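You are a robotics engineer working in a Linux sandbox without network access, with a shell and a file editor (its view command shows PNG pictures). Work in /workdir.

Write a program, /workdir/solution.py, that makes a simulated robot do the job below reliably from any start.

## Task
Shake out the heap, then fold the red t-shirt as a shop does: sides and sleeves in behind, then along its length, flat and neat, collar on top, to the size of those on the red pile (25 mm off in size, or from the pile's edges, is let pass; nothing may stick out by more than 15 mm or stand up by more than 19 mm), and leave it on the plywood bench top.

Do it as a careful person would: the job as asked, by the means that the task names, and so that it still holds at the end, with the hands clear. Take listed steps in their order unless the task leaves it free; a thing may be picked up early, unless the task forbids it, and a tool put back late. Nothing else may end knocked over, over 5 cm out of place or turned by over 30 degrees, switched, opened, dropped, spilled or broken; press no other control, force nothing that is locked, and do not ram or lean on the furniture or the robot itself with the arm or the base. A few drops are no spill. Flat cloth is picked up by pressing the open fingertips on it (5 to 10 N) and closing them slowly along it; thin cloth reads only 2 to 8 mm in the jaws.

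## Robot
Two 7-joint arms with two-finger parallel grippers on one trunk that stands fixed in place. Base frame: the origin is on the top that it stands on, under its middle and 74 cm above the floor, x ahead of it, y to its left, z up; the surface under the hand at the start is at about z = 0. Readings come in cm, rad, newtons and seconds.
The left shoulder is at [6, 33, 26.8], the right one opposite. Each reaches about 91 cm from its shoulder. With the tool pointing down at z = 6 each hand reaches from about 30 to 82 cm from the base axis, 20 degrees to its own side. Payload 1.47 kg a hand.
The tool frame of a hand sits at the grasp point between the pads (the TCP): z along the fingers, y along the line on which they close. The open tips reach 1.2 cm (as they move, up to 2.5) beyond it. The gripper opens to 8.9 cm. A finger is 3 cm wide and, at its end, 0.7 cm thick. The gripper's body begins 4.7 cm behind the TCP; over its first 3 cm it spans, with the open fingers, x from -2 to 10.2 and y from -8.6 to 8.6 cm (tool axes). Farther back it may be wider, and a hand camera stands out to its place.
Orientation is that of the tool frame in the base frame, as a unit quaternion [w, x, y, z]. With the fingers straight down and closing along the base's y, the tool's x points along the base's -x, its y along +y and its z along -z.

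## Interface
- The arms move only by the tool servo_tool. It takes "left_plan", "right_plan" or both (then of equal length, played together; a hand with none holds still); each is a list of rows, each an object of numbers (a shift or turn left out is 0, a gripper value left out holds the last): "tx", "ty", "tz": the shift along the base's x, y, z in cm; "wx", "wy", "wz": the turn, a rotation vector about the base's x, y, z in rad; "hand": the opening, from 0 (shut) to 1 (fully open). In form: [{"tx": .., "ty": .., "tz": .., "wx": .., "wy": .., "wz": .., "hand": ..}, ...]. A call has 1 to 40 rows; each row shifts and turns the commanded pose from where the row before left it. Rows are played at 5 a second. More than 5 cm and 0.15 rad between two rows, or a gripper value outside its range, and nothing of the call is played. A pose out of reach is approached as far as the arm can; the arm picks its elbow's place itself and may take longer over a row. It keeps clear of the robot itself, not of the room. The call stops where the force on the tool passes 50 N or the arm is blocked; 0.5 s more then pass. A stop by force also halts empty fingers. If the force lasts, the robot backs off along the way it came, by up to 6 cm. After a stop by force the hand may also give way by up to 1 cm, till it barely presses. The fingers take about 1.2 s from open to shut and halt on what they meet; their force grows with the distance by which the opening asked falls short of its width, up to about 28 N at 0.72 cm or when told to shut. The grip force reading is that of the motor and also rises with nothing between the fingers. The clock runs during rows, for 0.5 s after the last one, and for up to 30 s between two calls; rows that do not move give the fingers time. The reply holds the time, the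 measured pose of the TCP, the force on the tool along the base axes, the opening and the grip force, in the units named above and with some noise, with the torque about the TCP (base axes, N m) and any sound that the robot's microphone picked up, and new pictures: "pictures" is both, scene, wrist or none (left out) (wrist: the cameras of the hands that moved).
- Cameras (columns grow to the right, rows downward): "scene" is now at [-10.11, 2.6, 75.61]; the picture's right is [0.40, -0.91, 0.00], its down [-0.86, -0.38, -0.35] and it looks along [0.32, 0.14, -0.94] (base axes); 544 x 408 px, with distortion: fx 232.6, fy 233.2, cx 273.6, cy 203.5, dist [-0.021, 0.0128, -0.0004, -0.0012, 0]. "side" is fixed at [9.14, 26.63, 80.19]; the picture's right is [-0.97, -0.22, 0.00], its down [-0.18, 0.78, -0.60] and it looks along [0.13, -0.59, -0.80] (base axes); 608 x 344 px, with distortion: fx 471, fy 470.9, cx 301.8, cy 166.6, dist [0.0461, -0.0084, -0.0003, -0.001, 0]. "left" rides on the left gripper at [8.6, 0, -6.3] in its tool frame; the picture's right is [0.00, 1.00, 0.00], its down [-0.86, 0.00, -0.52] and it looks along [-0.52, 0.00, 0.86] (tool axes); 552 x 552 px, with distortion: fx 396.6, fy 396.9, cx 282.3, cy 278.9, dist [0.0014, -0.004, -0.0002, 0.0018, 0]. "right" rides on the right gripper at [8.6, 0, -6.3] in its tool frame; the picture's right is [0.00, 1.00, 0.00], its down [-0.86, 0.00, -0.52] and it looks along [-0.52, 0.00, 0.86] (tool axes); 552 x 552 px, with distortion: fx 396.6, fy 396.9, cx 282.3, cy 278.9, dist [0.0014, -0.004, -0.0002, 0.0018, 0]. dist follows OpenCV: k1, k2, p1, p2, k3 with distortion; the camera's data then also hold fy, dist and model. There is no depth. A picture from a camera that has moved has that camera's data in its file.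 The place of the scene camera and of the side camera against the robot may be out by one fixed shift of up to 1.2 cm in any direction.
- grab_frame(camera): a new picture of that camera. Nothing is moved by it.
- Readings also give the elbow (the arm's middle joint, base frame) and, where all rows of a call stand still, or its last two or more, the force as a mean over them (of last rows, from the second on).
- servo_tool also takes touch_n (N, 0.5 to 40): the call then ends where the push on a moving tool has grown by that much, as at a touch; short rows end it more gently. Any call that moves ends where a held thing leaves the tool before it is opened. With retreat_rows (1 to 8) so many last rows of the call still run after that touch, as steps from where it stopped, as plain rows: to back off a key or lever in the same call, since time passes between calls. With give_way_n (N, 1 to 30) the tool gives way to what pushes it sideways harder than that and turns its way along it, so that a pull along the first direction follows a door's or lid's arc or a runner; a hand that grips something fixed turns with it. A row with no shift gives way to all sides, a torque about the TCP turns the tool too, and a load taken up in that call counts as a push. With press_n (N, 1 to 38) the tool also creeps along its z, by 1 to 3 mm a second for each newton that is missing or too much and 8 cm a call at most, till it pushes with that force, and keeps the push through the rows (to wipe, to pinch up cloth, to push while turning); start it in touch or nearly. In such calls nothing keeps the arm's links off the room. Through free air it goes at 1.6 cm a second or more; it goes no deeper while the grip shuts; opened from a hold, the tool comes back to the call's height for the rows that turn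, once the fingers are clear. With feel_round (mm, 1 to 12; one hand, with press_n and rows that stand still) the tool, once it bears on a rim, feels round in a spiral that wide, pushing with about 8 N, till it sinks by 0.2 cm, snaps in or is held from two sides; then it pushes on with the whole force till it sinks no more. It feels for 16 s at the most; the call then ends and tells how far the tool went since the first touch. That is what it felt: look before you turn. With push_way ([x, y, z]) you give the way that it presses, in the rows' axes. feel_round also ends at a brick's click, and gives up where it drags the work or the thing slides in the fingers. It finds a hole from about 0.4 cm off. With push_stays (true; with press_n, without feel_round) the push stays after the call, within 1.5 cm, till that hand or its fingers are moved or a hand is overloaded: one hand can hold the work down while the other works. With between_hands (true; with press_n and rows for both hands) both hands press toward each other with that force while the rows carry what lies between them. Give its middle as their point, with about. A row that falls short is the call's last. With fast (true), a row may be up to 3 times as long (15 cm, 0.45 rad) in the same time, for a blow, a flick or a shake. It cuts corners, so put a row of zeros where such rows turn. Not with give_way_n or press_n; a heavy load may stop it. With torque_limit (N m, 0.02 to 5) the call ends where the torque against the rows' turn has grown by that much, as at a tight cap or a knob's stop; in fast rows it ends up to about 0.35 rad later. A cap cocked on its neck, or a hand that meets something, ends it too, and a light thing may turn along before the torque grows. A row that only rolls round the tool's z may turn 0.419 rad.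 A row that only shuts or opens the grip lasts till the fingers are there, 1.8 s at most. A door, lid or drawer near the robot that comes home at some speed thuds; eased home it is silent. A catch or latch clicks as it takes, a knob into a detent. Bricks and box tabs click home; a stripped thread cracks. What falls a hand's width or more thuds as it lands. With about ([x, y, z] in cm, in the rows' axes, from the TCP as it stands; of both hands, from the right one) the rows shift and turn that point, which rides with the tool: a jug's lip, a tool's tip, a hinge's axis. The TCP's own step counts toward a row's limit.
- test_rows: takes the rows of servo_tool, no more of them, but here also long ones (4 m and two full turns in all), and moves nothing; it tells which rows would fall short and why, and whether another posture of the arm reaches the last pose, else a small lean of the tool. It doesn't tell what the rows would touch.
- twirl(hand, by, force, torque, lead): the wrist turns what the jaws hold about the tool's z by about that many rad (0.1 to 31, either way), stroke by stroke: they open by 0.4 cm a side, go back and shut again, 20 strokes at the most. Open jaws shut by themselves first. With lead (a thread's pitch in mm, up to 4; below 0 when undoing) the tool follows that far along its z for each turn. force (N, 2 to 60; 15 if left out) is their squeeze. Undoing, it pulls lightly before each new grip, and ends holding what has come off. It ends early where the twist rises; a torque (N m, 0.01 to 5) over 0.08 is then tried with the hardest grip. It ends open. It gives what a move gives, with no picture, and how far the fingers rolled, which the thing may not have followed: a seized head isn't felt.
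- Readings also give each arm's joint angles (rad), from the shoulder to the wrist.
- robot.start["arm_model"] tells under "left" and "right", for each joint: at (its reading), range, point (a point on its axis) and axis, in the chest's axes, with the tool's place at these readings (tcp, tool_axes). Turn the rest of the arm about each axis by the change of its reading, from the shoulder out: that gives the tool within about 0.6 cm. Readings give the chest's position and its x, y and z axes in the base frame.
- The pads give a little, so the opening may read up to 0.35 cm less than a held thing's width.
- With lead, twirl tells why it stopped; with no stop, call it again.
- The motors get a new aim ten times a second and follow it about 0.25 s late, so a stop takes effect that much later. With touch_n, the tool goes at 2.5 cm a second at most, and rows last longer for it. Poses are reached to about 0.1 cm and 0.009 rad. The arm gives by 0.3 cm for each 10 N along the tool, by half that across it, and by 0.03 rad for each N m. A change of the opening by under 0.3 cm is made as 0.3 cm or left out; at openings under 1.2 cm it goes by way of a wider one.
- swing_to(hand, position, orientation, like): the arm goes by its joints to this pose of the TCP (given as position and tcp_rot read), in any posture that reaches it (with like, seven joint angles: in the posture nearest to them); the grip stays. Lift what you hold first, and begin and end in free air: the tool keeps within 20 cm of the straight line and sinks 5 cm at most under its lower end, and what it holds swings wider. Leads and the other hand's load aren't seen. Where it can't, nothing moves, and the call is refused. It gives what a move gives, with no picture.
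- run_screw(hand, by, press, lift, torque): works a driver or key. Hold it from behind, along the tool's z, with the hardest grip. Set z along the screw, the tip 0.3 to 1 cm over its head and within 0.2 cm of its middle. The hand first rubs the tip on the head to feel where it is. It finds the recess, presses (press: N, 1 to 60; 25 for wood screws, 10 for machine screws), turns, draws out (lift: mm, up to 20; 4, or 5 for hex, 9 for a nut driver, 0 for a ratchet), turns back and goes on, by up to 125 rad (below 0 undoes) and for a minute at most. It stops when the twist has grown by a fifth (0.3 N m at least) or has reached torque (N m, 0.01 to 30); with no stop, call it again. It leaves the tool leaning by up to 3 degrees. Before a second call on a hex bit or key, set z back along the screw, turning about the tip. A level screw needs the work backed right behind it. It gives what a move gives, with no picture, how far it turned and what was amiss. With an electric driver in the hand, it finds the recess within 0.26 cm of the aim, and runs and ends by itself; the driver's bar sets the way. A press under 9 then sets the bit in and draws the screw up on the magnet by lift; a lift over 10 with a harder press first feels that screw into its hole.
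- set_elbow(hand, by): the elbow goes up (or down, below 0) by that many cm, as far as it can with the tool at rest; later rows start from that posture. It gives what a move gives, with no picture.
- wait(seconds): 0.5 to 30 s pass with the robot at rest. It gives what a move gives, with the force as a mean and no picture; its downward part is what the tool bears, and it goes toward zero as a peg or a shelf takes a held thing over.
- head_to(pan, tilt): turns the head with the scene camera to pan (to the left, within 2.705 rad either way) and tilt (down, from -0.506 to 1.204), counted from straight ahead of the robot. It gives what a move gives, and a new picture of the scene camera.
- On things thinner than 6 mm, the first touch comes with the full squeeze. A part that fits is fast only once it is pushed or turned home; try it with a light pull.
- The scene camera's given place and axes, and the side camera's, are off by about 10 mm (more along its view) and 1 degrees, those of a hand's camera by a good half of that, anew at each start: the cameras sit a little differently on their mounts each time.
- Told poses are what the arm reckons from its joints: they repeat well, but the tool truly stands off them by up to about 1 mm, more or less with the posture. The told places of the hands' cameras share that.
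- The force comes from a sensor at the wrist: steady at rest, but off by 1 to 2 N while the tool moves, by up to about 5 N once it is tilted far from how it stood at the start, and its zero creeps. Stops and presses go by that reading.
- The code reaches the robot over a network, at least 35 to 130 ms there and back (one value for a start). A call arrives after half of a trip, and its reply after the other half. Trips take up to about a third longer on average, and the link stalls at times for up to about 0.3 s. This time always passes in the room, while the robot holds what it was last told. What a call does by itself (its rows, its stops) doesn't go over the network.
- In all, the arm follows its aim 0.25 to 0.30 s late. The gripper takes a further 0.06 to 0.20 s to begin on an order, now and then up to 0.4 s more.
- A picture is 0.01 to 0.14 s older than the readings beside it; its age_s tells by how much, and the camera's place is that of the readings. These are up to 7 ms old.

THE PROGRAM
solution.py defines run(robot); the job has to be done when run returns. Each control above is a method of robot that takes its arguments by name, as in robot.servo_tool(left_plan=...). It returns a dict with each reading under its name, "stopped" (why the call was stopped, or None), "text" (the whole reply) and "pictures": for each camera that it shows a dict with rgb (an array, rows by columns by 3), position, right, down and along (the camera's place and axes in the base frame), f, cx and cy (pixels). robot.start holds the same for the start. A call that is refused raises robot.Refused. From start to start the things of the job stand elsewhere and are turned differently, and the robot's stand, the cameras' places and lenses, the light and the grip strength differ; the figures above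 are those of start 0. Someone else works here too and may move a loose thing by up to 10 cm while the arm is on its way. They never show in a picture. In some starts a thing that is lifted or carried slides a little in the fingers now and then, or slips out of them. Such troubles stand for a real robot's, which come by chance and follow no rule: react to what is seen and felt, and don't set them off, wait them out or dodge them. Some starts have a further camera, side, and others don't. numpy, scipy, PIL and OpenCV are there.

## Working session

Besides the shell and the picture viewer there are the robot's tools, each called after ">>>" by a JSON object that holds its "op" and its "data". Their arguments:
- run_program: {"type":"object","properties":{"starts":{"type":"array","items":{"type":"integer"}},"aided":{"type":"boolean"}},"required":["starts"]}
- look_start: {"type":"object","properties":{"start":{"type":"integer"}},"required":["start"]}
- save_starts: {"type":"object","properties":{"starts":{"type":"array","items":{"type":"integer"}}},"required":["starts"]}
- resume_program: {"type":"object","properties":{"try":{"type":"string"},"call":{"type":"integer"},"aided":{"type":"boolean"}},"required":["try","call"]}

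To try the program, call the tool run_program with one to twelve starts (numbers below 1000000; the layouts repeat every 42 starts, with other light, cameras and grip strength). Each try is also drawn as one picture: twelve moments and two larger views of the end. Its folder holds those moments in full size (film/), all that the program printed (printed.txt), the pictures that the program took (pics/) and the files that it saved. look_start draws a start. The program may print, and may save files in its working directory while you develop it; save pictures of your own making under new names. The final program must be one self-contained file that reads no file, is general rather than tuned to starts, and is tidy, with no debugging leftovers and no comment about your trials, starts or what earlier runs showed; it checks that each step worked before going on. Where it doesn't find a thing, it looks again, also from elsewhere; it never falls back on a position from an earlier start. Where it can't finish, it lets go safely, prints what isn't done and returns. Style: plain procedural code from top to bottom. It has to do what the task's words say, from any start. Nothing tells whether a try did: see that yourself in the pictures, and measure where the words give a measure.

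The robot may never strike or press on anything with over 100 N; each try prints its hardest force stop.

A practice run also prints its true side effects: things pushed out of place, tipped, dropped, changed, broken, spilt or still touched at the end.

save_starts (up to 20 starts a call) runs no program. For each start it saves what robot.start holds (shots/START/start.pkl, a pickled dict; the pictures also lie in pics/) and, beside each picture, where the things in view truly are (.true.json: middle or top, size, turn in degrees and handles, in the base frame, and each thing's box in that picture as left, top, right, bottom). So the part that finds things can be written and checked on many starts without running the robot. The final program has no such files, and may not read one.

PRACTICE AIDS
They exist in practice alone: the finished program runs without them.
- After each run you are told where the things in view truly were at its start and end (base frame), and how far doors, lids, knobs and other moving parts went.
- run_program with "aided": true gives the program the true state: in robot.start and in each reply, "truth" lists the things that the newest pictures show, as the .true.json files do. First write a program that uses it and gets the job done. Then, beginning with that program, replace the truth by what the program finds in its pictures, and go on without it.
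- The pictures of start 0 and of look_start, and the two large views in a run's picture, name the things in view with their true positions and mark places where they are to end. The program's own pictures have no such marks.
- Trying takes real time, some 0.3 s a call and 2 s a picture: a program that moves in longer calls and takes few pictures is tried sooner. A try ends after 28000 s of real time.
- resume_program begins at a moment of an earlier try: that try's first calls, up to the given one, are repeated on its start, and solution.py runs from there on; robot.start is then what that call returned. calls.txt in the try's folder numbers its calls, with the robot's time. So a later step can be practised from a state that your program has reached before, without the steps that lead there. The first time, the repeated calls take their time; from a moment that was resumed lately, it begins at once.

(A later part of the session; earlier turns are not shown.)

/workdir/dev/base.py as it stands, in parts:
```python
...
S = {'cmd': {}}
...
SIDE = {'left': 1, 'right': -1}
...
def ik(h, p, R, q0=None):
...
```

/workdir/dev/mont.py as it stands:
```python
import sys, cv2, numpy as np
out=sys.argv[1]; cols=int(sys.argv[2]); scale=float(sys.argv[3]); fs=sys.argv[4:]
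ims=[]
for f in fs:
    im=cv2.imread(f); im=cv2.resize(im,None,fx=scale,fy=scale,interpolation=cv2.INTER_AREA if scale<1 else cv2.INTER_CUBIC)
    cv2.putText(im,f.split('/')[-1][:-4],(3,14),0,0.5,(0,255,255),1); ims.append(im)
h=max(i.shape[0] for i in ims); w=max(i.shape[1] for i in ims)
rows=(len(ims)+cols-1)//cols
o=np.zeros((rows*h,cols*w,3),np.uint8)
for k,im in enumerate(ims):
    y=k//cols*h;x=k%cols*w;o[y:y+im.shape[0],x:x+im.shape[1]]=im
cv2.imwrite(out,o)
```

```bash
cd /workdir; for s in 1 2 3 13 5 11 16 19; do echo == $s $(grep '^#' runs/007_start$s/log.txt | tail -1); grep -E '^low|^tip|stopped' runs/007_start$s/log.txt | cut -c1-200; done; cat runs/007_start2/log.txt | cut -c1-175 | head -90;  python3 dev/mont.py dev/t.png 4 0.85 $(for s in 1 2 3 13 5 11 16 19; do ls runs/007_start$s/pics/*scene.png | tail -1; done)
```

```text
== 1 #28 [ 1225] 80.4 wait
low [28.  -3.6 45.5] length 48.52430743979291
tip scene [29.8 -5.9] wrist [28.7 -5.6] [ 1.  -0.2]
low [ 28.  -22.7  27.6] length 64.40253350016295
tip scene [ 31.8 -15.4] wrist [ 31.8 -16.6] [ 1.  -0.2]
low [28. -8. 30.] length 64.03319750253831
tip scene [ 30.4 -11.6] wrist [ 29.5 -11.7] [1.  0.1]
#27 [ 1215] 79.3 stretch stopped in row 11 (left hand): the force on the tool changed by as much as was asked; the commanded pose now lies on the row's line, as far along as the tool got
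== 2 #28 [ 1080] 79.5 wait
low [ 28.  -11.7  30.2] length 63.778721304466586
tip scene [ 29.9 -16. ] wrist [ 27.8 -15.7] [ 1.  -0.1]
low [ 28.  -29.8  15.7] length 76.32044164589783
tip scene [ 37.2 -25.3] wrist [ 34.2 -24. ] [1. 0.]
low [28.  -9.6 32.8] length 61.200415489349496
tip scene [29.9 -6.8] wrist [27.8 -6.8] [ 1. -0.]
#27 [ 1068] 78.3 stretch stopped in row 19 (right hand): the force on the tool changed by as much as was asked; the commanded pose now lies on the row's line, as far along as the tool got
== 3 #28 [ 1242] 82.0 wait
low [28.  -9.8 53. ] length 40.95619980026853
tip scene [32.4 -6.2] wrist [ 32.3 -11.1] [1.  0.1]
#13 [  625] 40.6 hang stopped in row 9 (left hand): the held thing left the tool; the commanded pose is now the measured one
low [ 28.    2.7 -52.5] length 144.53408641021497
tip scene [16.6 -0.5] wrist [16.6  0. ] [ 1.  -0.3]
low [ 28.  -14.8  29.2] length 64.83564234727935
tip scene [ 34.5 -16.7] wrist [ 33.7 -15.8] [1.  0.1]
#27 [ 1229] 80.8 stretch stopped in row 7 (right hand): the force on the tool changed by as much as was asked; the commanded pose now lies on the row's line, as far along as the tool got
== 13 #28 [ 1155] 72.7 wait
low [28.  -9.4 46.3] length 47.743701169606716
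tip scene [34.9 -9.9] wrist [ 35.1 -11.2] [ 1.  -0.3]
low [ 28.  -20.4  29.4] length 62.6320294377075
tip scene [ 28.9 -16.7] wrist [ 30.6 -18.5] [ 1.  -0.3]
low [ 28.  -13.9  21.7] length 72.32044992333252
tip scene [ 36.4 -16.7] wrist [ 35.7 -17.1] [ 1.  -0.2]
#27 [ 1143] 71.6 stretch stopped in row 9 (right hand): the force on the tool changed by as much as was asked; the commanded pose now lies on the row's line, as far along as the tool got
== 5 #28 [ 1044] 72.5 wait
low [28.  -3.2 27. ] length 66.95355890967292
tip scene [ 36.3 -16.7] wrist [ 34.8 -19.5] [ 1. -0.]
low [ 28.  -22.9  16.1] length 75.8622121679679
tip scene [ 48.  -16.9] wrist [ 48.5 -19.7] [1.  0.2]
low [28.  -5.3 26. ] length 67.97385841562689
tip scene [29.8 -8.9] wrist [ 28.5 -11.6] [1.  0.1]
#27 [ 1030] 71.4 stretch stopped in row 10 (left hand): the force on the tool changed by as much as was asked; the commanded pose now lies on the row's line, as far along as the tool got
== 11 #28 [ 1221] 81.5 wait
low [28.   2.8 35.2] length 58.80765896656324
tip scene [32.3  7.1] wrist [33.8  7.2] [ 1. -0.]
low [28.   7.9 37.7] length 54.27399060637105
tip scene [34.2  7.5] wrist [34.8  6.9] [1.  0.2]
low [28.  12.7 30.8] length 63.22646688974836
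tip scene [25.9  5.1] wrist [27.6  5.5] [1.  0.1]
== 16 #28 [ 1246] 80.9 wait
low [ 28.  -13.   49.2] length 44.78776824360203
tip scene [ 31.  -15.5] wrist [ 29.2 -15.9] [1.  0.2]
low [ 28.  -18.3  26.1] length 65.91489493850217
#15 [  566] 41.3 look stopped in row 3 (right hand): the arm was blocked; the commanded pose is now the measured one
tip scene [ 31.9 -15.6] wrist [ 30.1 -16.4] [1.  0.2]
low [ 28.  -17.3  31.7] length 62.33024762085569
tip scene [ 33.9 -17.2] wrist [ 31.8 -17.8] [0.9 0.3]
#25 [ 1161] 73.1 both up stopped in row 10 (left hand): the held thing left the tool; the commanded pose is now the measured one
== 19 #28 [ 1172] 77.8 wait
low [28.  16.8 55.2] length 38.80768367537208
tip scene [31.7 17.7] wrist [29.8 12.6] [1.  0.1]
low [28.  24.7 28.5] length 63.484909162366435
#15 [  639] 43.5 look stopped in row 2 (left hand): the arm was blocked (upper arm on something outside); the commanded pose is now the measured one
tip scene [36.  23.7] wrist [34.3 20.1] [ 0.9 -0.4]
low [28.  15.1 27.1] length 66.89320122772358
tip scene [32.5 17. ] wrist [30.6 12.7] [1.  0.2]
#27 [ 1160] 76.7 stretch stopped in row 20 (left hand): the force on the tool changed by as much as was asked; the commanded pose now lies on the row's line, as far along as the tool got
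#0 [    0] 0.0  
    l [45.64, -7.4, 25.2] F [0.0, 0.0, 0.0] w 8.88 q [0.7, 0.32, 0.11, 1.57, -0.04, 1.26, -2.33] el [16, 23, 53]
    r [37.85, -53.23, 34.0] F [0.0, 0.0, 0.0] w 8.88 q [-1.03, -0.37, 0.38, 2.06, 0.14, 1.43, 2.44] el [4, -27, 56]
    T [[29.2, -15.9, 0.2], [26.0, -14.0, 0.2], [29.0, -7.7, 3.0], [28.9, -9.0, 0.4]] neck [13.5, -9.5, 7.9] open 0.12 top 14.1
#1 [    5] 3.4 swing 
    l [38.01, 29.99, 30.03] F [0.0, -0.3, 0.0] w 8.88 q [0.09, -0.54, 0.0, 2.33, 0.0, 1.35, -0.25] el [-5, 34, 55]
#2 [   11] 7.3 swing 
    r [37.98, -29.99, 30.02] F [-0.1, -0.2, 0.2] w 8.88 q [0.08, -0.55, 0.01, 2.33, 0.01, 1.35, -0.26] el [-5, -34, 55]
#3 [   14] 8.6 head 
    T [[29.2, -15.9, 0.2], [26.0, -14.0, 0.2], [29.0, -7.7, 3.0], [28.9, -9.0, 0.4]] neck [13.5, -9.5, 7.9] open 0.12 top 14.1
#4 [   27] 10.7 go 
    r [19.38, -11.63, 12.12] F [0.1, -0.3, 0.4] w 4.87 q [0.58, -0.69, 0.48, 2.91, 0.38, 0.92, -0.3] el [-8, -39, 52]
#5 [   85] 13.1 shut 
    r [19.35, -11.65, 12.1] F [0.22, 0.26, 0.31] w 0.43 q [0.58, -0.69, 0.48, 2.91, 0.38, 0.91, -0.3] el [-8, -39, 52]
#6 [  145] 16.2 hang 
    l [38.02, 30.0, 30.01] F [0.33, 0.05, 0.02] w 4.99 q [0.09, -0.54, 0.0, 2.33, 0.0, 1.35, -0.25] el [-5, 34, 55]
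    r [28.01, -11.97, 94.06] F [-1.33, 0.16, 0.55] w 0.43 q [0.34, -0.28, 0.12, 0.7, 0.31, 1.32, -0.1] el [3, -33, 56]
    T [[39.1, -7.3, 44.1], [26.2, -9.9, 30.5], [34.8, -1.8, 48.0], [39.8, -9.9, 80.9]] neck [34.0, -4.1, 82.0] open 0.09 top 98.3
low [ 28.  -11.7  30.2] length 63.778721304466586
#7 [  185] 18.9 trail 
    r [55.09, -11.99, 46.85] F [0.2, -0.1, 0.4] w 0.43 q [0.25, 0.15, 0.19, 1.21, -0.03, 1.6, 0.02] el [15, -30, 55]
    T [[44.6, -14.6, 0.2], [25.3, -14.8, 0.6], [51.4, -13.8, 0.1], [58.5, -15.3, 27.7]] neck [55.5, -12.7, 30.9] open 0.17 top 46.6
#8 [  220] 21.6 look 
    l [26.94, -16.0, 21.92] F [0.8, -0.7, -0.1] w 4.99 q [0.52, 0.06, 0.65, 2.09, -0.05, 0.74, 0.03] el [10, 27, 56]
    T [[44.4, -14.7, 0.2], [25.3, -14.8, 0.5], [51.4, -13.8, 0.1], [57.9, -14.9, 27.4]] neck [55.1, -12.4, 30.7] open 0.17 top 46.5
tip scene [ 29.9 -16. ] wrist [ 27.8 -15.7] [ 1.  -0.1]
#9 [  250] 24.3 down 
    l [27.78, -15.76, 2.72] F [0.5, 0.1, 0.2] w 4.99 q [0.77, 0.55, 0.4, 1.97, -0.33, 0.68, 1.24] el [18, 18, 49]
#10 [  323] 28.7 pinch 
    l [27.82, -16.05, 2.74] F [0.4, 0.12, 6.86] w 0.29 q [0.77, 0.55, 0.4, 1.97, -0.33, 0.67, 1.24] el [18, 18, 49]
#11 [  366] 30.2 let go 
    l [27.68, -15.78, 10.28] F [0.5, 0.0, 0.0] w 0.29 q [0.73, 0.4, 0.46, 1.94, -0.23, 0.85, 1.18] el [16, 21, 52]
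    r [55.0, -11.99, 46.64] F [0.4, -0.2, -0.1] w 4.92 q [0.25, 0.15, 0.19, 1.21, -0.03, 1.61, 0.02] el [15, -30, 55]
    T [[44.4, -14.7, 0.2], [26.5, -15.6, 9.7], [51.4, -13.9, 0.1], [63.6, -15.2, 0.1]] neck [60.5, -9.3, 2.7] open 0.23 top 9.9
#12 [  393] 32.3 away 
    r [45.13, -29.9, 46.69] F [0.4, -0.4, 0.1] w 4.92 q [0.07, -0.35, 0.01, 1.75, 0.0, 1.57, -0.01] el [1, -33, 56]
#13 [  455] 36.2 hang 
    l [27.96, -12.01, 91.95] F [4.65, 1.47, -1.42] w 0.24 q [0.51, -0.03, 0.58, 0.89, 0.04, 0.72, -0.02] el [8, 29, 56]
    r [37.89, -30.15, 30.06] F [0.06, -0.06, -0.11] w 4.92 q [0.12, -0.54, -0.02, 2.33, -0.02, 1.35, -0.24] el [-5, -34, 55]
    T [[33.6, -6.9, 51.2], [28.3, -12.5, 90.7], [21.5, -10.5, 40.5], [26.3, -26.9, 19.2]] neck [25.1, -11.3, 26.8] open 0.1 top 93.9
low [ 28.  -29.8  15.7] length 76.32044164589783
#14 [  494] 39.4 trail 
    l [54.93, -11.92, 59.34] F [2.7, 0.2, -1.7] w 0.24 q [0.41, 0.21, 0.42, 1.16, -0.14, 0.92, 0.07] el [15, 27, 54]
    T [[62.4, -6.8, 17.2], [54.7, -11.6, 58.0], [50.9, -8.6, 5.5], [35.5, -25.7, 0.1]] neck [40.8, -7.9, 2.3] open 0.13 top 59.5
#15 [  508] 40.5 look 
    r [34.21, -25.24, 22.02] F [0.3, 0.0, 0.4] w 4.92 q [0.17, -0.88, 0.09, 2.83, 0.09, 0.92, -0.07] el [-13, -36, 50]
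    T [[61.9, -6.2, 17.2], [54.7, -11.7, 58.0], [50.9, -8.6, 5.5], [35.5, -25.7, 0.1]] neck [40.8, -7.9, 2.3] open 0.13 top 59.5
tip scene [ 37.2 -25.3] wrist [ 34.2 -24. ] [1. 0.]
#16 [  527] 42.2 down 
    r [34.11, -24.01, 2.59] F [0.1, -0.3, -0.1] w 4.92 q [0.07, -0.1, 0.25, 2.87, 0.07, 0.36, 0.25] el [8, -31, 56]
#17 [  611] 50.9 pinch 
    r [34.31, -23.97, 2.61] F [0.2, -1.23, 7.02] w 0.89 q [0.07, -0.1, 0.25, 2.87, 0.07, 0.36, 0.24] el [8, -31, 57]
#18 [  655] 52.6 let go 
    l [54.92, -11.92, 59.34] F [2.6, 0.0, -0.4] w 4.99 q [0.41, 0.21, 0.42, 1.16, -0.13, 0.92, 0.07] el [15, 27, 54]
    r [34.07, -24.02, 10.3] F [0.3, 0.2, -0.3] w 0.55 q [0.11, -0.4, 0.22, 2.82, 0.13, 0.71, 0.19] el [-1, -33, 56]
    T [[62.4, -5.3, 0.5], [63.7, -2.2, 0.2], [50.4, -9.1, 0.6], [36.1, -24.0, 7.7]] neck [40.7, -7.9, 2.0] open 0.22 top 10.8
#19 [  690] 55.1 away 
    l [45.16, 29.77, 59.28] F [0.9, -0.1, 0.2] w 4.99 q [0.05, -0.26, 0.03, 1.33, 0.01, 1.73, -0.0] el [3, 33, 56]
#20 [  761] 59.2 hang 
    l [37.95, 30.2, 30.0] F [0.34, 0.2, 0.15] w 4.99 q [0.13, -0.55, -0.03, 2.33, -0.02, 1.35, -0.25] el [-5, 34, 55]
    r [28.05, -12.03, 93.99] F [-1.17, 0.04, -0.43] w 0.55 q [0.39, -0.27, 0.11, 0.69, 0.28, 1.33, -0.09] el [3, -34, 56]
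    T [[38.4, -10.9, 48.7], [35.9, -12.3, 25.9], [31.1, -3.1, 32.2], [30.2, -10.0, 95.4]] neck [24.7, -9.1, 62.5] open 0.09 top 96.9
low [28.  -9.6 32.8] length 61.200415489349496
#21 [  801] 61.9 trail 
    r [55.07, -12.0, 44.23] F [-0.5, -0.6, -0.3] w 0.53 q [0.26, 0.12, 0.15, 1.33, -0.02, 1.52, 0.01] el [14, -30, 55]
    T [[51.9, -14.7, 0.5], [35.9, -12.1, 0.2], [31.4, -2.1, 0.1], [57.3, -11.1, 41.6]] neck [45.6, -10.9, 10.6] open 0.18 top 44.5
#22 [  831] 63.7 look 
    l [26.83, -6.88, 21.99] F [1.1, -0.1, 0.4] w 4.99 q [0.56, -0.26, 0.51, 2.38, 0.2, 0.74, -0.14] el [2, 32, 56]
    T [[51.9, -14.7, 0.5], [35.9, -12.1, 0.2], [31.4, -2.1, 0.1], [57.2, -11.1, 41.5]] neck [45.7, -11.0, 10.4] open 0.18 top 44.4
tip scene [29.9 -6.8] wrist [27.8 -6.8] [ 1. -0.]
#23 [  858] 65.6 down 
    l [27.83, -6.87, 2.7] F [0.4, 0.4, 0.5] w 4.99 q [0.54, 0.36, 0.52, 2.29, -0.35, 0.56, 1.32] el [17, 23, 53]
#24 [  935] 70.1 pinch 
    l [27.97, -6.87, 2.77] F [0.22, 1.02, 7.04] w 0.41 q [0.54, 0.36, 0.51, 2.3, -0.35, 0.55, 1.32] el [17, 23, 53]
#25 [  989] 72.6 both up 
    l [39.94, 17.45, 65.72] F [3.0, -0.3, -1.2] w 0.41 q [0.3, -0.56, 0.03, 1.61, 0.14, 1.33, -0.16] el [-5, 36, 54]
    r [40.09, -31.81, 65.95] F [-0.3, 0.0, -0.4] w 0.53 q [0.24, -0.6, -0.25, 1.59, 0.24, 1.45, -0.48] el [-6, -37, 54]
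    T [[47.1, -27.6, 17.3], [40.1, 17.0, 19.6], [42.1, 15.7, 60.0], [43.2, -30.0, 65.1]] neck [41.3, -2.0, 52.7] open 0.18 top 67.2
#26 [ 1007] 73.9 head 
    T [[42.9, -27.9, 17.3], [40.7, 17.1, 19.6], [42.0, 15.6, 60.0], [43.1, -30.0, 65.1]] neck [40.9, -2.1, 52.7] open 0.17 top 67.2
#27 [ 1068] 78.3 stretch stopped in row 19 (right hand): the force on the tool changed by as much as was asked; the commanded pose now lies on the row's line, as far along as 
    l [39.89, 25.64, 66.01] F [2.5, -2.5, -1.2] w 0.41 q [0.32, -0.6, -0.14, 1.61, 0.16, 1.4, -0.32] el [-6, 38, 54]
    r [40.02, -39.99, 66.07] F [0.1, 2.2, -0.5] w 0.53 q [0.27, -0.55, -0.45, 1.48, 0.26, 1.54, -0.64] el [-4, -38, 54]
    T [[43.5, -26.7, 20.6], [42.1, 17.2, 21.9], [41.1, 21.7, 61.0], [42.9, -38.1, 65.3]] neck [40.7, -2.9, 64.1] open 0.12 top 67.5
#28 [ 1080] 79.5 wait 
clock: 79.5
left_position: [39.91, 25.64, 66.0]
left_tcp_rot: [0.095, 0.895, -0.238, 0.365]
left_wrist_force: [2.7, -2.6, -1.0]
left_mean force: [2.54, -2.56, -1.01]
```

View /workdir/dev/t.png

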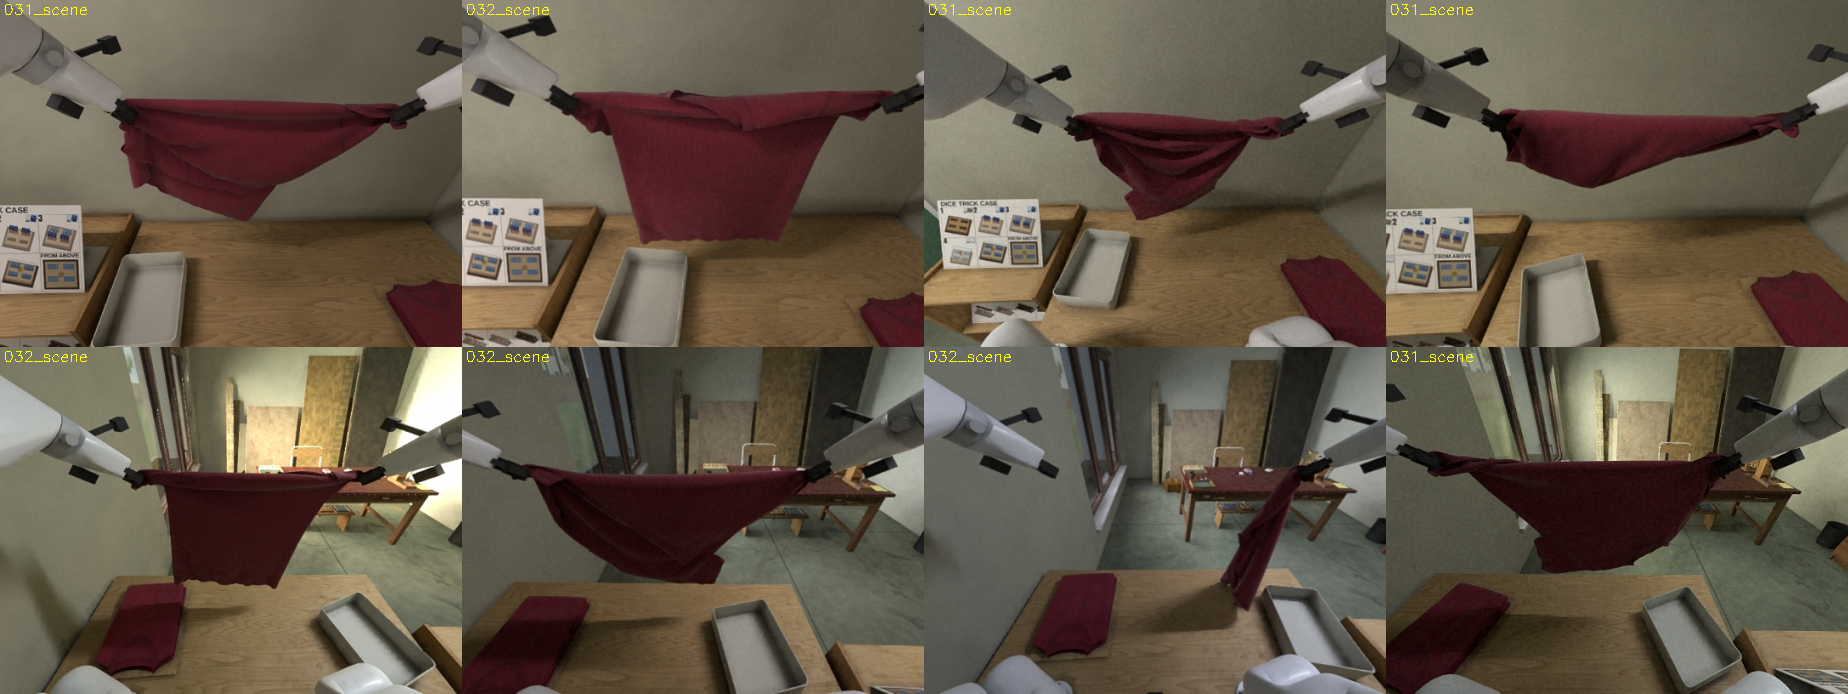

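```bash
cd /workdir; for s in 1 3 13 16 5; do echo == $s; grep -A2 -E 'pinch|let go|both up| hang' runs/007_start$s/log.txt | grep -E '^#|^    [lr] ' | cut -c1-75 | paste -sd' ' | sed 's/#/\n#/g' | grep -E 'pinch|hang|both' | sed -E 's/ q \[[^ ]*( [-0-9.,]*)*//g; s/ +/ /g' | cut -c1-190; done; ls runs/007_start3/pics/*.png | xargs -n1 basename | tr '\n' ' '
```

```text
== 1
#6 [ 161] 16.1 hang l [37.95, 30.09, 29.93] F [-0.01, -0.15, -0.04] w 5.01r [27.94, -12.04, 94.04] F [-1.21, -1.87, 0.36] w 0.45
#10 [ 415] 31.2 pinch l [28.71, -5.83, 2.78] F [-0.11, -0.61, 6.92] w 0.84
#13 [ 562] 38.4 hang l [28.03, -11.96, 91.96] F [-0.43, 0.05, -0.84] w 0.53r [37.92, -30.07, 30.04] F [-0.03, 0.11, 0.03] w 5.01
#17 [ 778] 53.0 pinch r [31.87, -16.47, 2.8] F [-0.64, -0.07, 7.07] w 0.67
#20 [ 926] 60.7 hang l [37.97, 29.97, 30.05] F [-0.06, 0.06, 0.08] w 4.96r [28.0, -11.99, 93.96] F [-1.09, -1.84, -0.21] w 0.39
#24 [ 1121] 72.9 pinch l [29.5, -11.94, 2.79] F [0.31, -0.99, 6.72] w 0.73
#25 [ 1164] 75.3 both up l [40.1, 19.03, 65.52] F [0.8, -0.7, -1.6] w 0.67r [40.0, -33.2, 65.97] F [-0.9, -0.6, -0.3] w 0.39
== 3
#6 [ 147] 16.6 hang l [37.92, 30.01, 29.93] F [-0.07, 0.17, 0.17] w 5.01r [27.92, -11.95, 94.03] F [-0.91, 0.04, -0.24] w 0.44
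#10 [ 457] 33.8 pinch l [32.44, -11.17, 2.98] F [0.25, 0.28, 7.03] w 0.85
#13 [ 625] 40.6 hang stopped in row 9 (left hand): the held thing left the l [28.86, -11.95, 82.51] F [0.5, -0.5, 3.4] w 0.0r [38.04, -30.04, 29.99] F [0.0, 0.1, 0.2] w 4.97
#17 [ 823] 55.4 pinch r [16.7, 0.08, 2.78] F [0.25, -0.85, 7.0] w 0.85
#20 [ 982] 64.2 hang l [37.97, 30.12, 30.01] F [0.1, 0.24, 0.25] w 5.01r [28.02, -12.03, 94.03] F [-0.64, 0.03, -0.66] w 0.81
#24 [ 1141] 75.2 pinch l [33.89, -15.9, 3.46] F [-0.12, 1.4, 7.87] w 1.27
#25 [ 1186] 77.6 both up l [39.84, 19.27, 65.61] F [0.5, -1.8, 0.0] w 1.2r [40.09, -33.57, 65.97] F [-0.1, 1.7, -0.3] w 0.81
== 13
#6 [ 158] 16.2 hang l [37.99, 30.01, 29.99] F [-0.6, 0.22, -0.34] w 5.02r [28.02, -12.02, 94.04] F [-0.29, -0.29, -0.21] w 0.43
#10 [ 344] 28.2 pinch l [35.25, -11.41, 2.68] F [0.15, 1.62, 6.87] w 0.43
#13 [ 502] 35.9 hang l [28.04, -12.0, 92.0] F [0.28, 2.07, -4.2] w 0.4r [37.97, -30.12, 30.0] F [-0.15, -0.45, 0.01] w 4.95
#17 [ 677] 46.2 pinch r [30.84, -18.32, 3.13] F [0.25, 0.89, 7.58] w 0.79
#20 [ 841] 53.3 hang l [38.02, 30.03, 30.01] F [-0.22, -0.16, 0.13] w 4.95r [27.95, -12.02, 94.04] F [-0.66, -0.26, 0.02] w 0.76
#24 [ 1024] 64.6 pinch l [35.9, -17.15, 3.04] F [0.22, 1.58, 7.23] w 0.69
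#25 [ 1091] 68.0 both up l [39.78, 22.95, 65.51] F [-0.1, 0.8, -2.1] w 0.63r [40.06, -37.29, 66.05] F [0.1, 0.4, -0.3] w 0.76
== 16
#6 [ 207] 18.9 hang l [37.99, 30.03, 29.99] F [0.01, -0.22, 0.02] w 5.0r [28.09, -12.04, 94.07] F [-0.58, -0.11, -0.54] w 0.6
#10 [ 366] 30.2 pinch l [29.34, -16.06, 2.73] F [-0.21, 0.36, 6.82] w 0.4
#13 [ 492] 36.3 hang l [28.0, -11.91, 92.03] F [-1.12, 0.3, -0.11] w 0.4r [38.01, -30.01, 30.01] F [0.17, -0.05, 0.0] w 4.92
#17 [ 658] 46.9 pinch r [30.22, -16.26, 2.92] F [-0.12, 0.89, 7.01] w 0.64
#20 [ 808] 53.8 hang l [37.93, 30.01, 30.02] F [-0.18, -0.01, -0.08] w 5.0r [27.95, -12.03, 94.03] F [-0.18, 0.0, -0.74] w 0.6
#24 [ 1106] 70.2 pinch l [31.86, -17.92, 3.2] F [0.02, -0.1, 7.07] w 0.88
#25 [ 1161] 73.1 both up stopped in row 10 (left hand): the held thing left l [39.86, 18.11, 65.57] F [-0.5, -0.5, 0.1] w 0.0r [40.04, -32.45, 65.94] F [0.4, -0.5, -2.2] w 0.6
== 5
#6 [ 178] 18.5 hang l [38.01, 30.01, 29.97] F [-0.07, 0.12, -0.07] w 4.99r [27.97, -11.99, 94.04] F [-0.28, -0.75, -0.47] w 0.26
#10 [ 321] 29.6 pinch l [34.92, -19.68, 2.92] F [-0.37, 0.67, 6.93] w 0.77
#13 [ 486] 36.5 hang l [27.96, -12.03, 92.02] F [0.45, -0.68, 1.04] w 0.7r [38.0, -29.92, 30.08] F [0.2, -0.2, 0.03] w 4.93
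#17 [ 615] 45.8 pinch r [48.7, -19.6, 2.73] F [0.15, -1.48, 7.06] w 0.35
#20 [ 748] 52.0 hang l [38.03, 29.99, 29.98] F [-0.09, 0.01, 0.01] w 4.96r [27.94, -12.02, 94.02] F [-0.37, -0.72, -0.55] w 0.35
#24 [ 917] 64.5 pinch l [28.61, -11.84, 3.0] F [0.05, -1.11, 7.1] w 0.64
#25 [ 975] 67.7 both up l [39.9, 21.07, 65.43] F [0.0, -0.7, -0.3] w 0.61r [40.02, -35.17, 65.88] F [-0.4, 0.4, -0.8] w 0.35
000_left.png 000_right.png 000_scene.png 000_side.png 004_scene.png 007_scene.png 008_scene.png 009_left.png 013_left.png 013_right.png 015_scene.png 016_scene.png 017_right.png 021_left.png 021_right.png 023_scene.png 024_scene.png 025_left.png 029_scene.png 030_scene.png 031_left.png 031_right.png 031_scene.png 
```

```bash
cd /workdir; cat > dev/looks.py <<'E'
import sys,glob,json
out=[]
for d in sys.argv[1:]:
    for f in sorted(glob.glob(d+'/pics/*_left.json')+glob.glob(d+'/pics/*_right.json')):
        c=json.load(open(f))
        if 27<c['position'][2]<33 and not f.split('/')[-1].startswith('000') : out.append(f[:-4]+'png')
print(' '.join(out))
E
python3 dev/mont.py dev/t.png 6 0.55 $(python3 dev/looks.py runs/007_start{1,3,13,16,5,2})
```

```text
(no output)
```

View /workdir/dev/t.png

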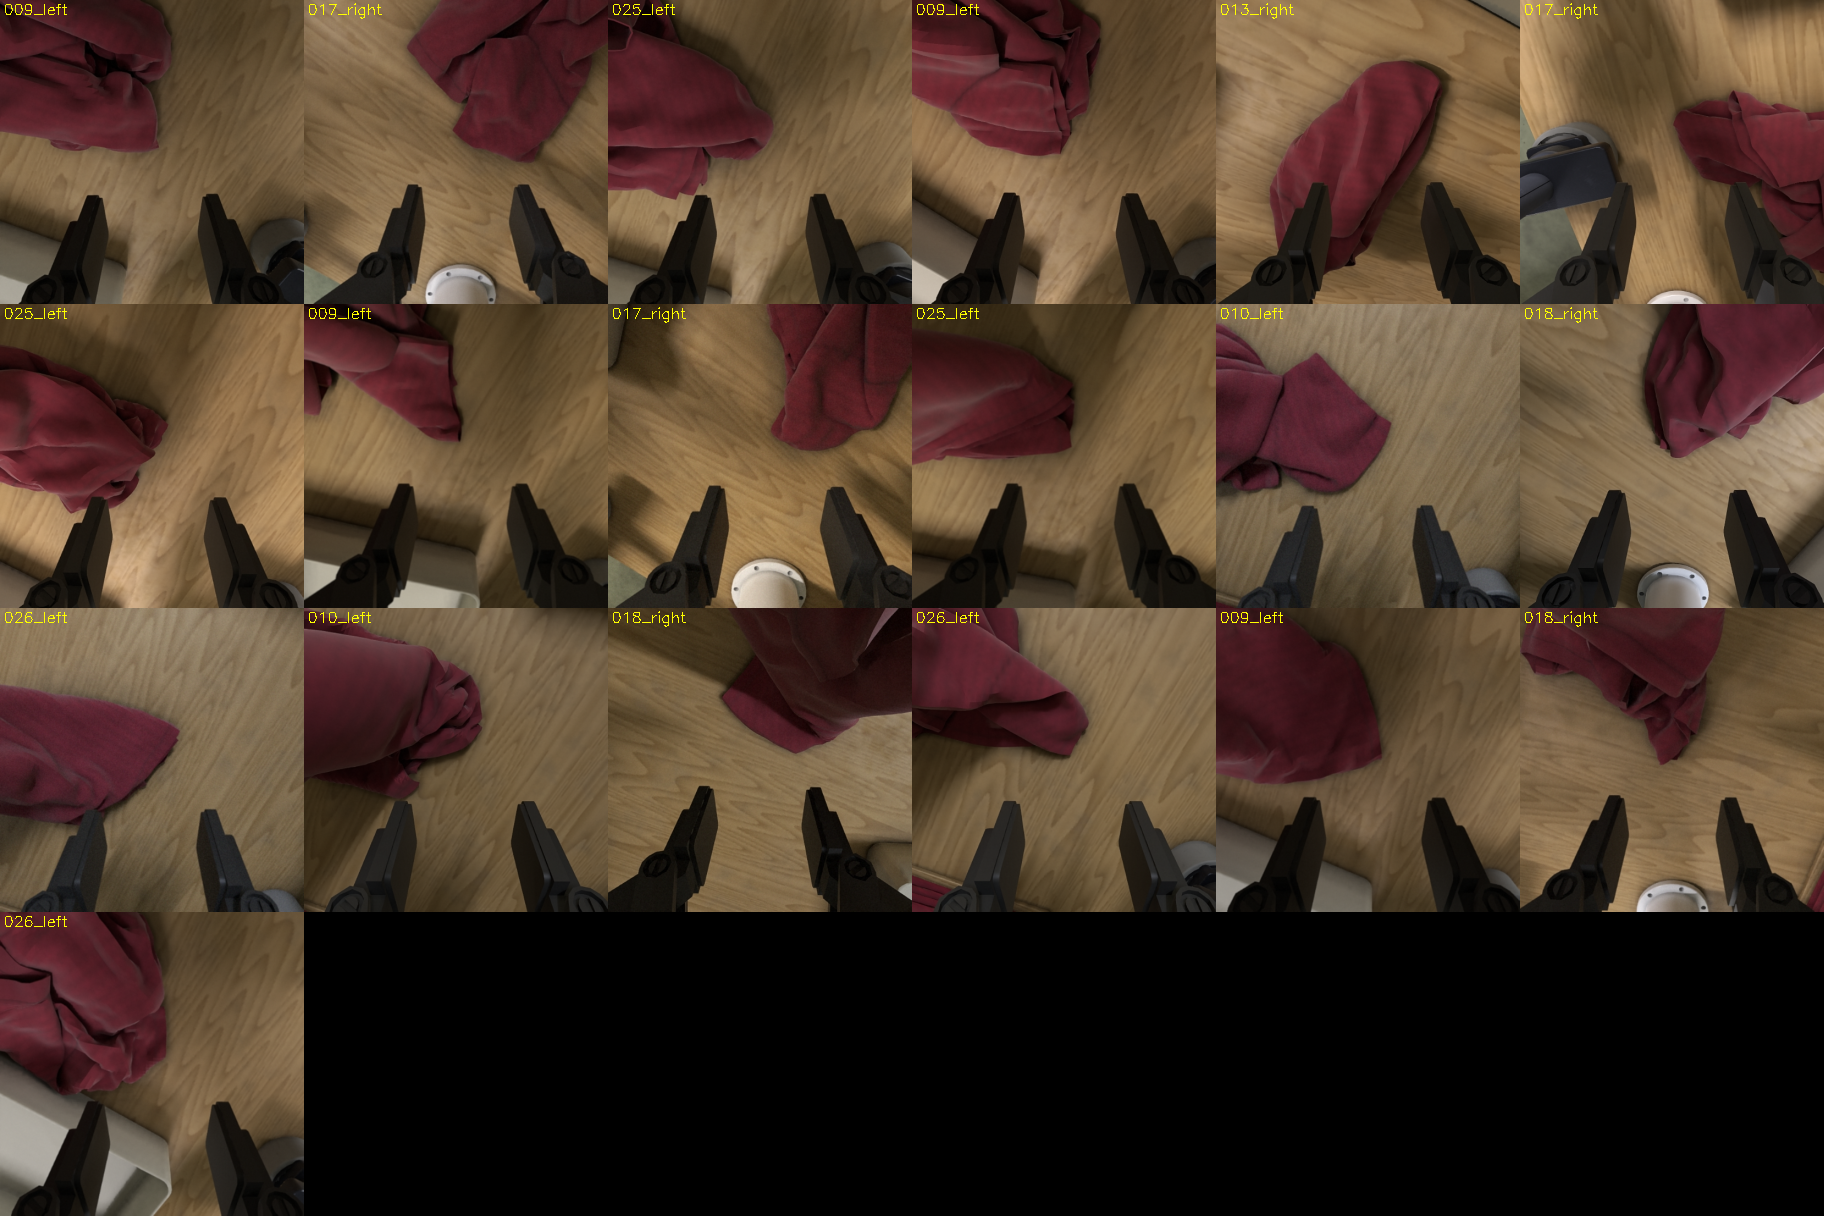

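```bash
cd /workdir; cat > dev/kin.py <<'E'

# ---------------------------------------------------------------- the arms

def unit(v):
    return v / (np.linalg.norm(v, axis=-1, keepdims=True) + 1e-9)


def dot(a, b):
    return (a * b).sum(-1)


def tool(yaw, tilt=0.0, roll=0.0):
    """Tool axes: the fingers lean by tilt toward the heading yaw. At roll 0 the camera is on that side."""
    angles = np.stack(np.broadcast_arrays(yaw, 180.0 - np.asarray(tilt), np.asarray(roll) + 180.0), -1)
    return Rot.from_euler('ZYZ', angles.reshape(-1, 3), degrees=True).as_matrix().reshape(angles.shape[:-1] + (3, 3))


def posture(hand, p, R):
    """The elbow-up posture for arrays of tool poses: points on the links, and the joint angles."""
    shoulder = np.array([6.0, 33.0 * SIDE[hand], 26.8])
    up = np.array([0.0, 0.0, 1.0])
    along = R[..., 2]
    flange = p - 24.65 * along
    fore = unit(p - shoulder) - 0.5 * up
    offset = 0.0
    for _ in range(8):
        offset = unit(offset + 2.0 * unit(fore - dot(fore, along)[..., None] * along))
        wrist = flange - 7.6 * offset
        d = wrist - shoulder
        span = np.linalg.norm(d, axis=-1)
        out = unit(d * [1, 1, 0])
        s = np.clip(span, 8.0, 64.85)
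        rise = np.arctan2(d[..., 2], np.hypot(d[..., 0], d[..., 1])) + np.arccos((29.77 ** 2 + s * s - 35.12 ** 2) / (2 * 29.77 * s))
        bend = np.pi - np.arccos((29.77 ** 2 + 35.12 ** 2 - s * s) / (2 * 29.77 * 35.12))
        pitch = (rise - bend - 0.2225)[..., None]
        fore = np.cos(pitch) * out + np.sin(pitch) * up
    elbow = shoulder + 29.77 * (np.cos(rise)[..., None] * out + np.sin(rise)[..., None] * up)
    hinge, across = np.cross(along, offset), np.cross(up, out)
    sense = -SIDE[hand]
    q = np.stack([sense * np.arctan2(out[..., 1], out[..., 0]), np.pi / 2 - rise - 0.1773, 0 * rise, bend + 0.4,
                  sense * np.arctan2(dot(np.cross(-across, hinge), fore), dot(-across, hinge)),
                  np.arccos(np.clip(dot(fore, along), -1, 1)),
                  sense * np.arctan2(dot(np.cross(offset, R[..., 0]), along), dot(offset, R[..., 0]))], -1)
    return shoulder, elbow, wrist, flange, span, q
E
cat > dev/t1.py <<'E'
import pickle
exec(open('dev/base.py').read())
old_tool=tool
exec(open('dev/kin.py').read())
s=pickle.load(open('shots/1/start.pkl','rb')); S['model']=s['arm_model']
np.set_printoptions(suppress=True,precision=2)
print(np.abs(old_tool(20,35,10)-tool(20,35,10)).max(), np.abs(old_tool(20,35,10)-tool(20,35,190)).max(),np.abs(old_tool(20,35,10)-tool(20,35,-10)).max(),np.abs(old_tool(20,35,10)-tool(20,35,170)).max())
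print(old_tool(0,0,0),tool(0,0,0))
for h in SIDE:
  for p,a in [((40,20,30),(-70,60,0)),((40,20,30),(10,0,40)),((25,30,3),(180,30,0)),((45,10,60),(-30,45,-50))]:
    p=np.array(p,float)*[1,SIDE[h],1]; R=old_tool(a[0]*SIDE[h],a[1],a[2])
    print(ik(h,p,R)[0], posture(h,p,R)[-1])
E
python3 dev/t1.py
cat > dev/gaps.py <<'E'
import json,glob,numpy as np
for i in range(42):
    th={}
    for f in glob.glob(f'shots/{i}/pics/*.true.json'):
        for t in json.load(open(f))['things']: th.setdefault(t['name'],t)
    def ext(t):
        a=np.radians(t['yaw']); return abs(np.sin(a))*t['size'][0]/2+abs(np.cos(a))*t['size'][1]/2
    if 'washing basket' in th and 'folded red t-shirt' in th:
        b,p=th['washing basket'],th['folded red t-shirt']
        print(i,round(abs(b['centre'][1]-p['centre'][1])-ext(b)-ext(p)),end='; ')
E
python3 dev/gaps.py
```

```text
0.3263518223330699 1.8508331567966467 2.220446049250313e-16 1.7535323526012707
[[ 1. -0.  0.]
 [-0. -1.  0.]
 [ 0.  0. -1.]] [[ 1.  0.  0.]
 [ 0. -1.  0.]
 [ 0.  0. -1.]]
[-0.05 -0.64 -0.09  2.69  1.12  1.13 -1.89] [-0.16 -0.64  0.    2.69  1.16  1.19 -1.92]
[ 0.37 -0.39  0.    2.22  0.    1.31  1.24] [ 0.37 -0.39  0.    2.22 -0.    1.31  1.24]
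[ 0.16 -0.05 -0.05  2.77  0.06  0.94 -3.02] [ 0.1  -0.05  0.    2.77  0.06  0.94 -3.09]
[ 0.54 -0.46 -0.    1.76 -0.01  1.06 -0.86] [ 0.54 -0.46  0.    1.76 -0.01  1.06 -0.86]
[-0.05 -0.64 -0.09  2.69  1.12  1.13 -1.89] [-0.16 -0.64  0.    2.69  1.16  1.19 -1.92]
[ 0.37 -0.39  0.    2.22  0.    1.31 -0.16] [ 0.37 -0.39  0.    2.22 -0.    1.31 -0.16]
[ 0.16 -0.05 -0.05  2.77  0.06  0.94 -3.02] [ 0.1  -0.05  0.    2.77  0.06  0.94 -3.09]
[ 0.54 -0.46 -0.    1.76 -0.01  1.06  0.89] [ 0.54 -0.46  0.    1.76 -0.01  1.06  0.89]
1 69; 2 55; 3 67; 4 50; 6 47; 7 50; 8 54; 9 63; 10 56; 11 54; 13 54; 14 55; 15 46; 16 62; 17 49; 18 65; 19 57; 21 53; 22 52; 23 50; 24 58; 26 53; 28 57; 29 60; 30 60; 32 62; 33 50; 35 60; 36 65; 38 54; 39 62; 40 57; 
```

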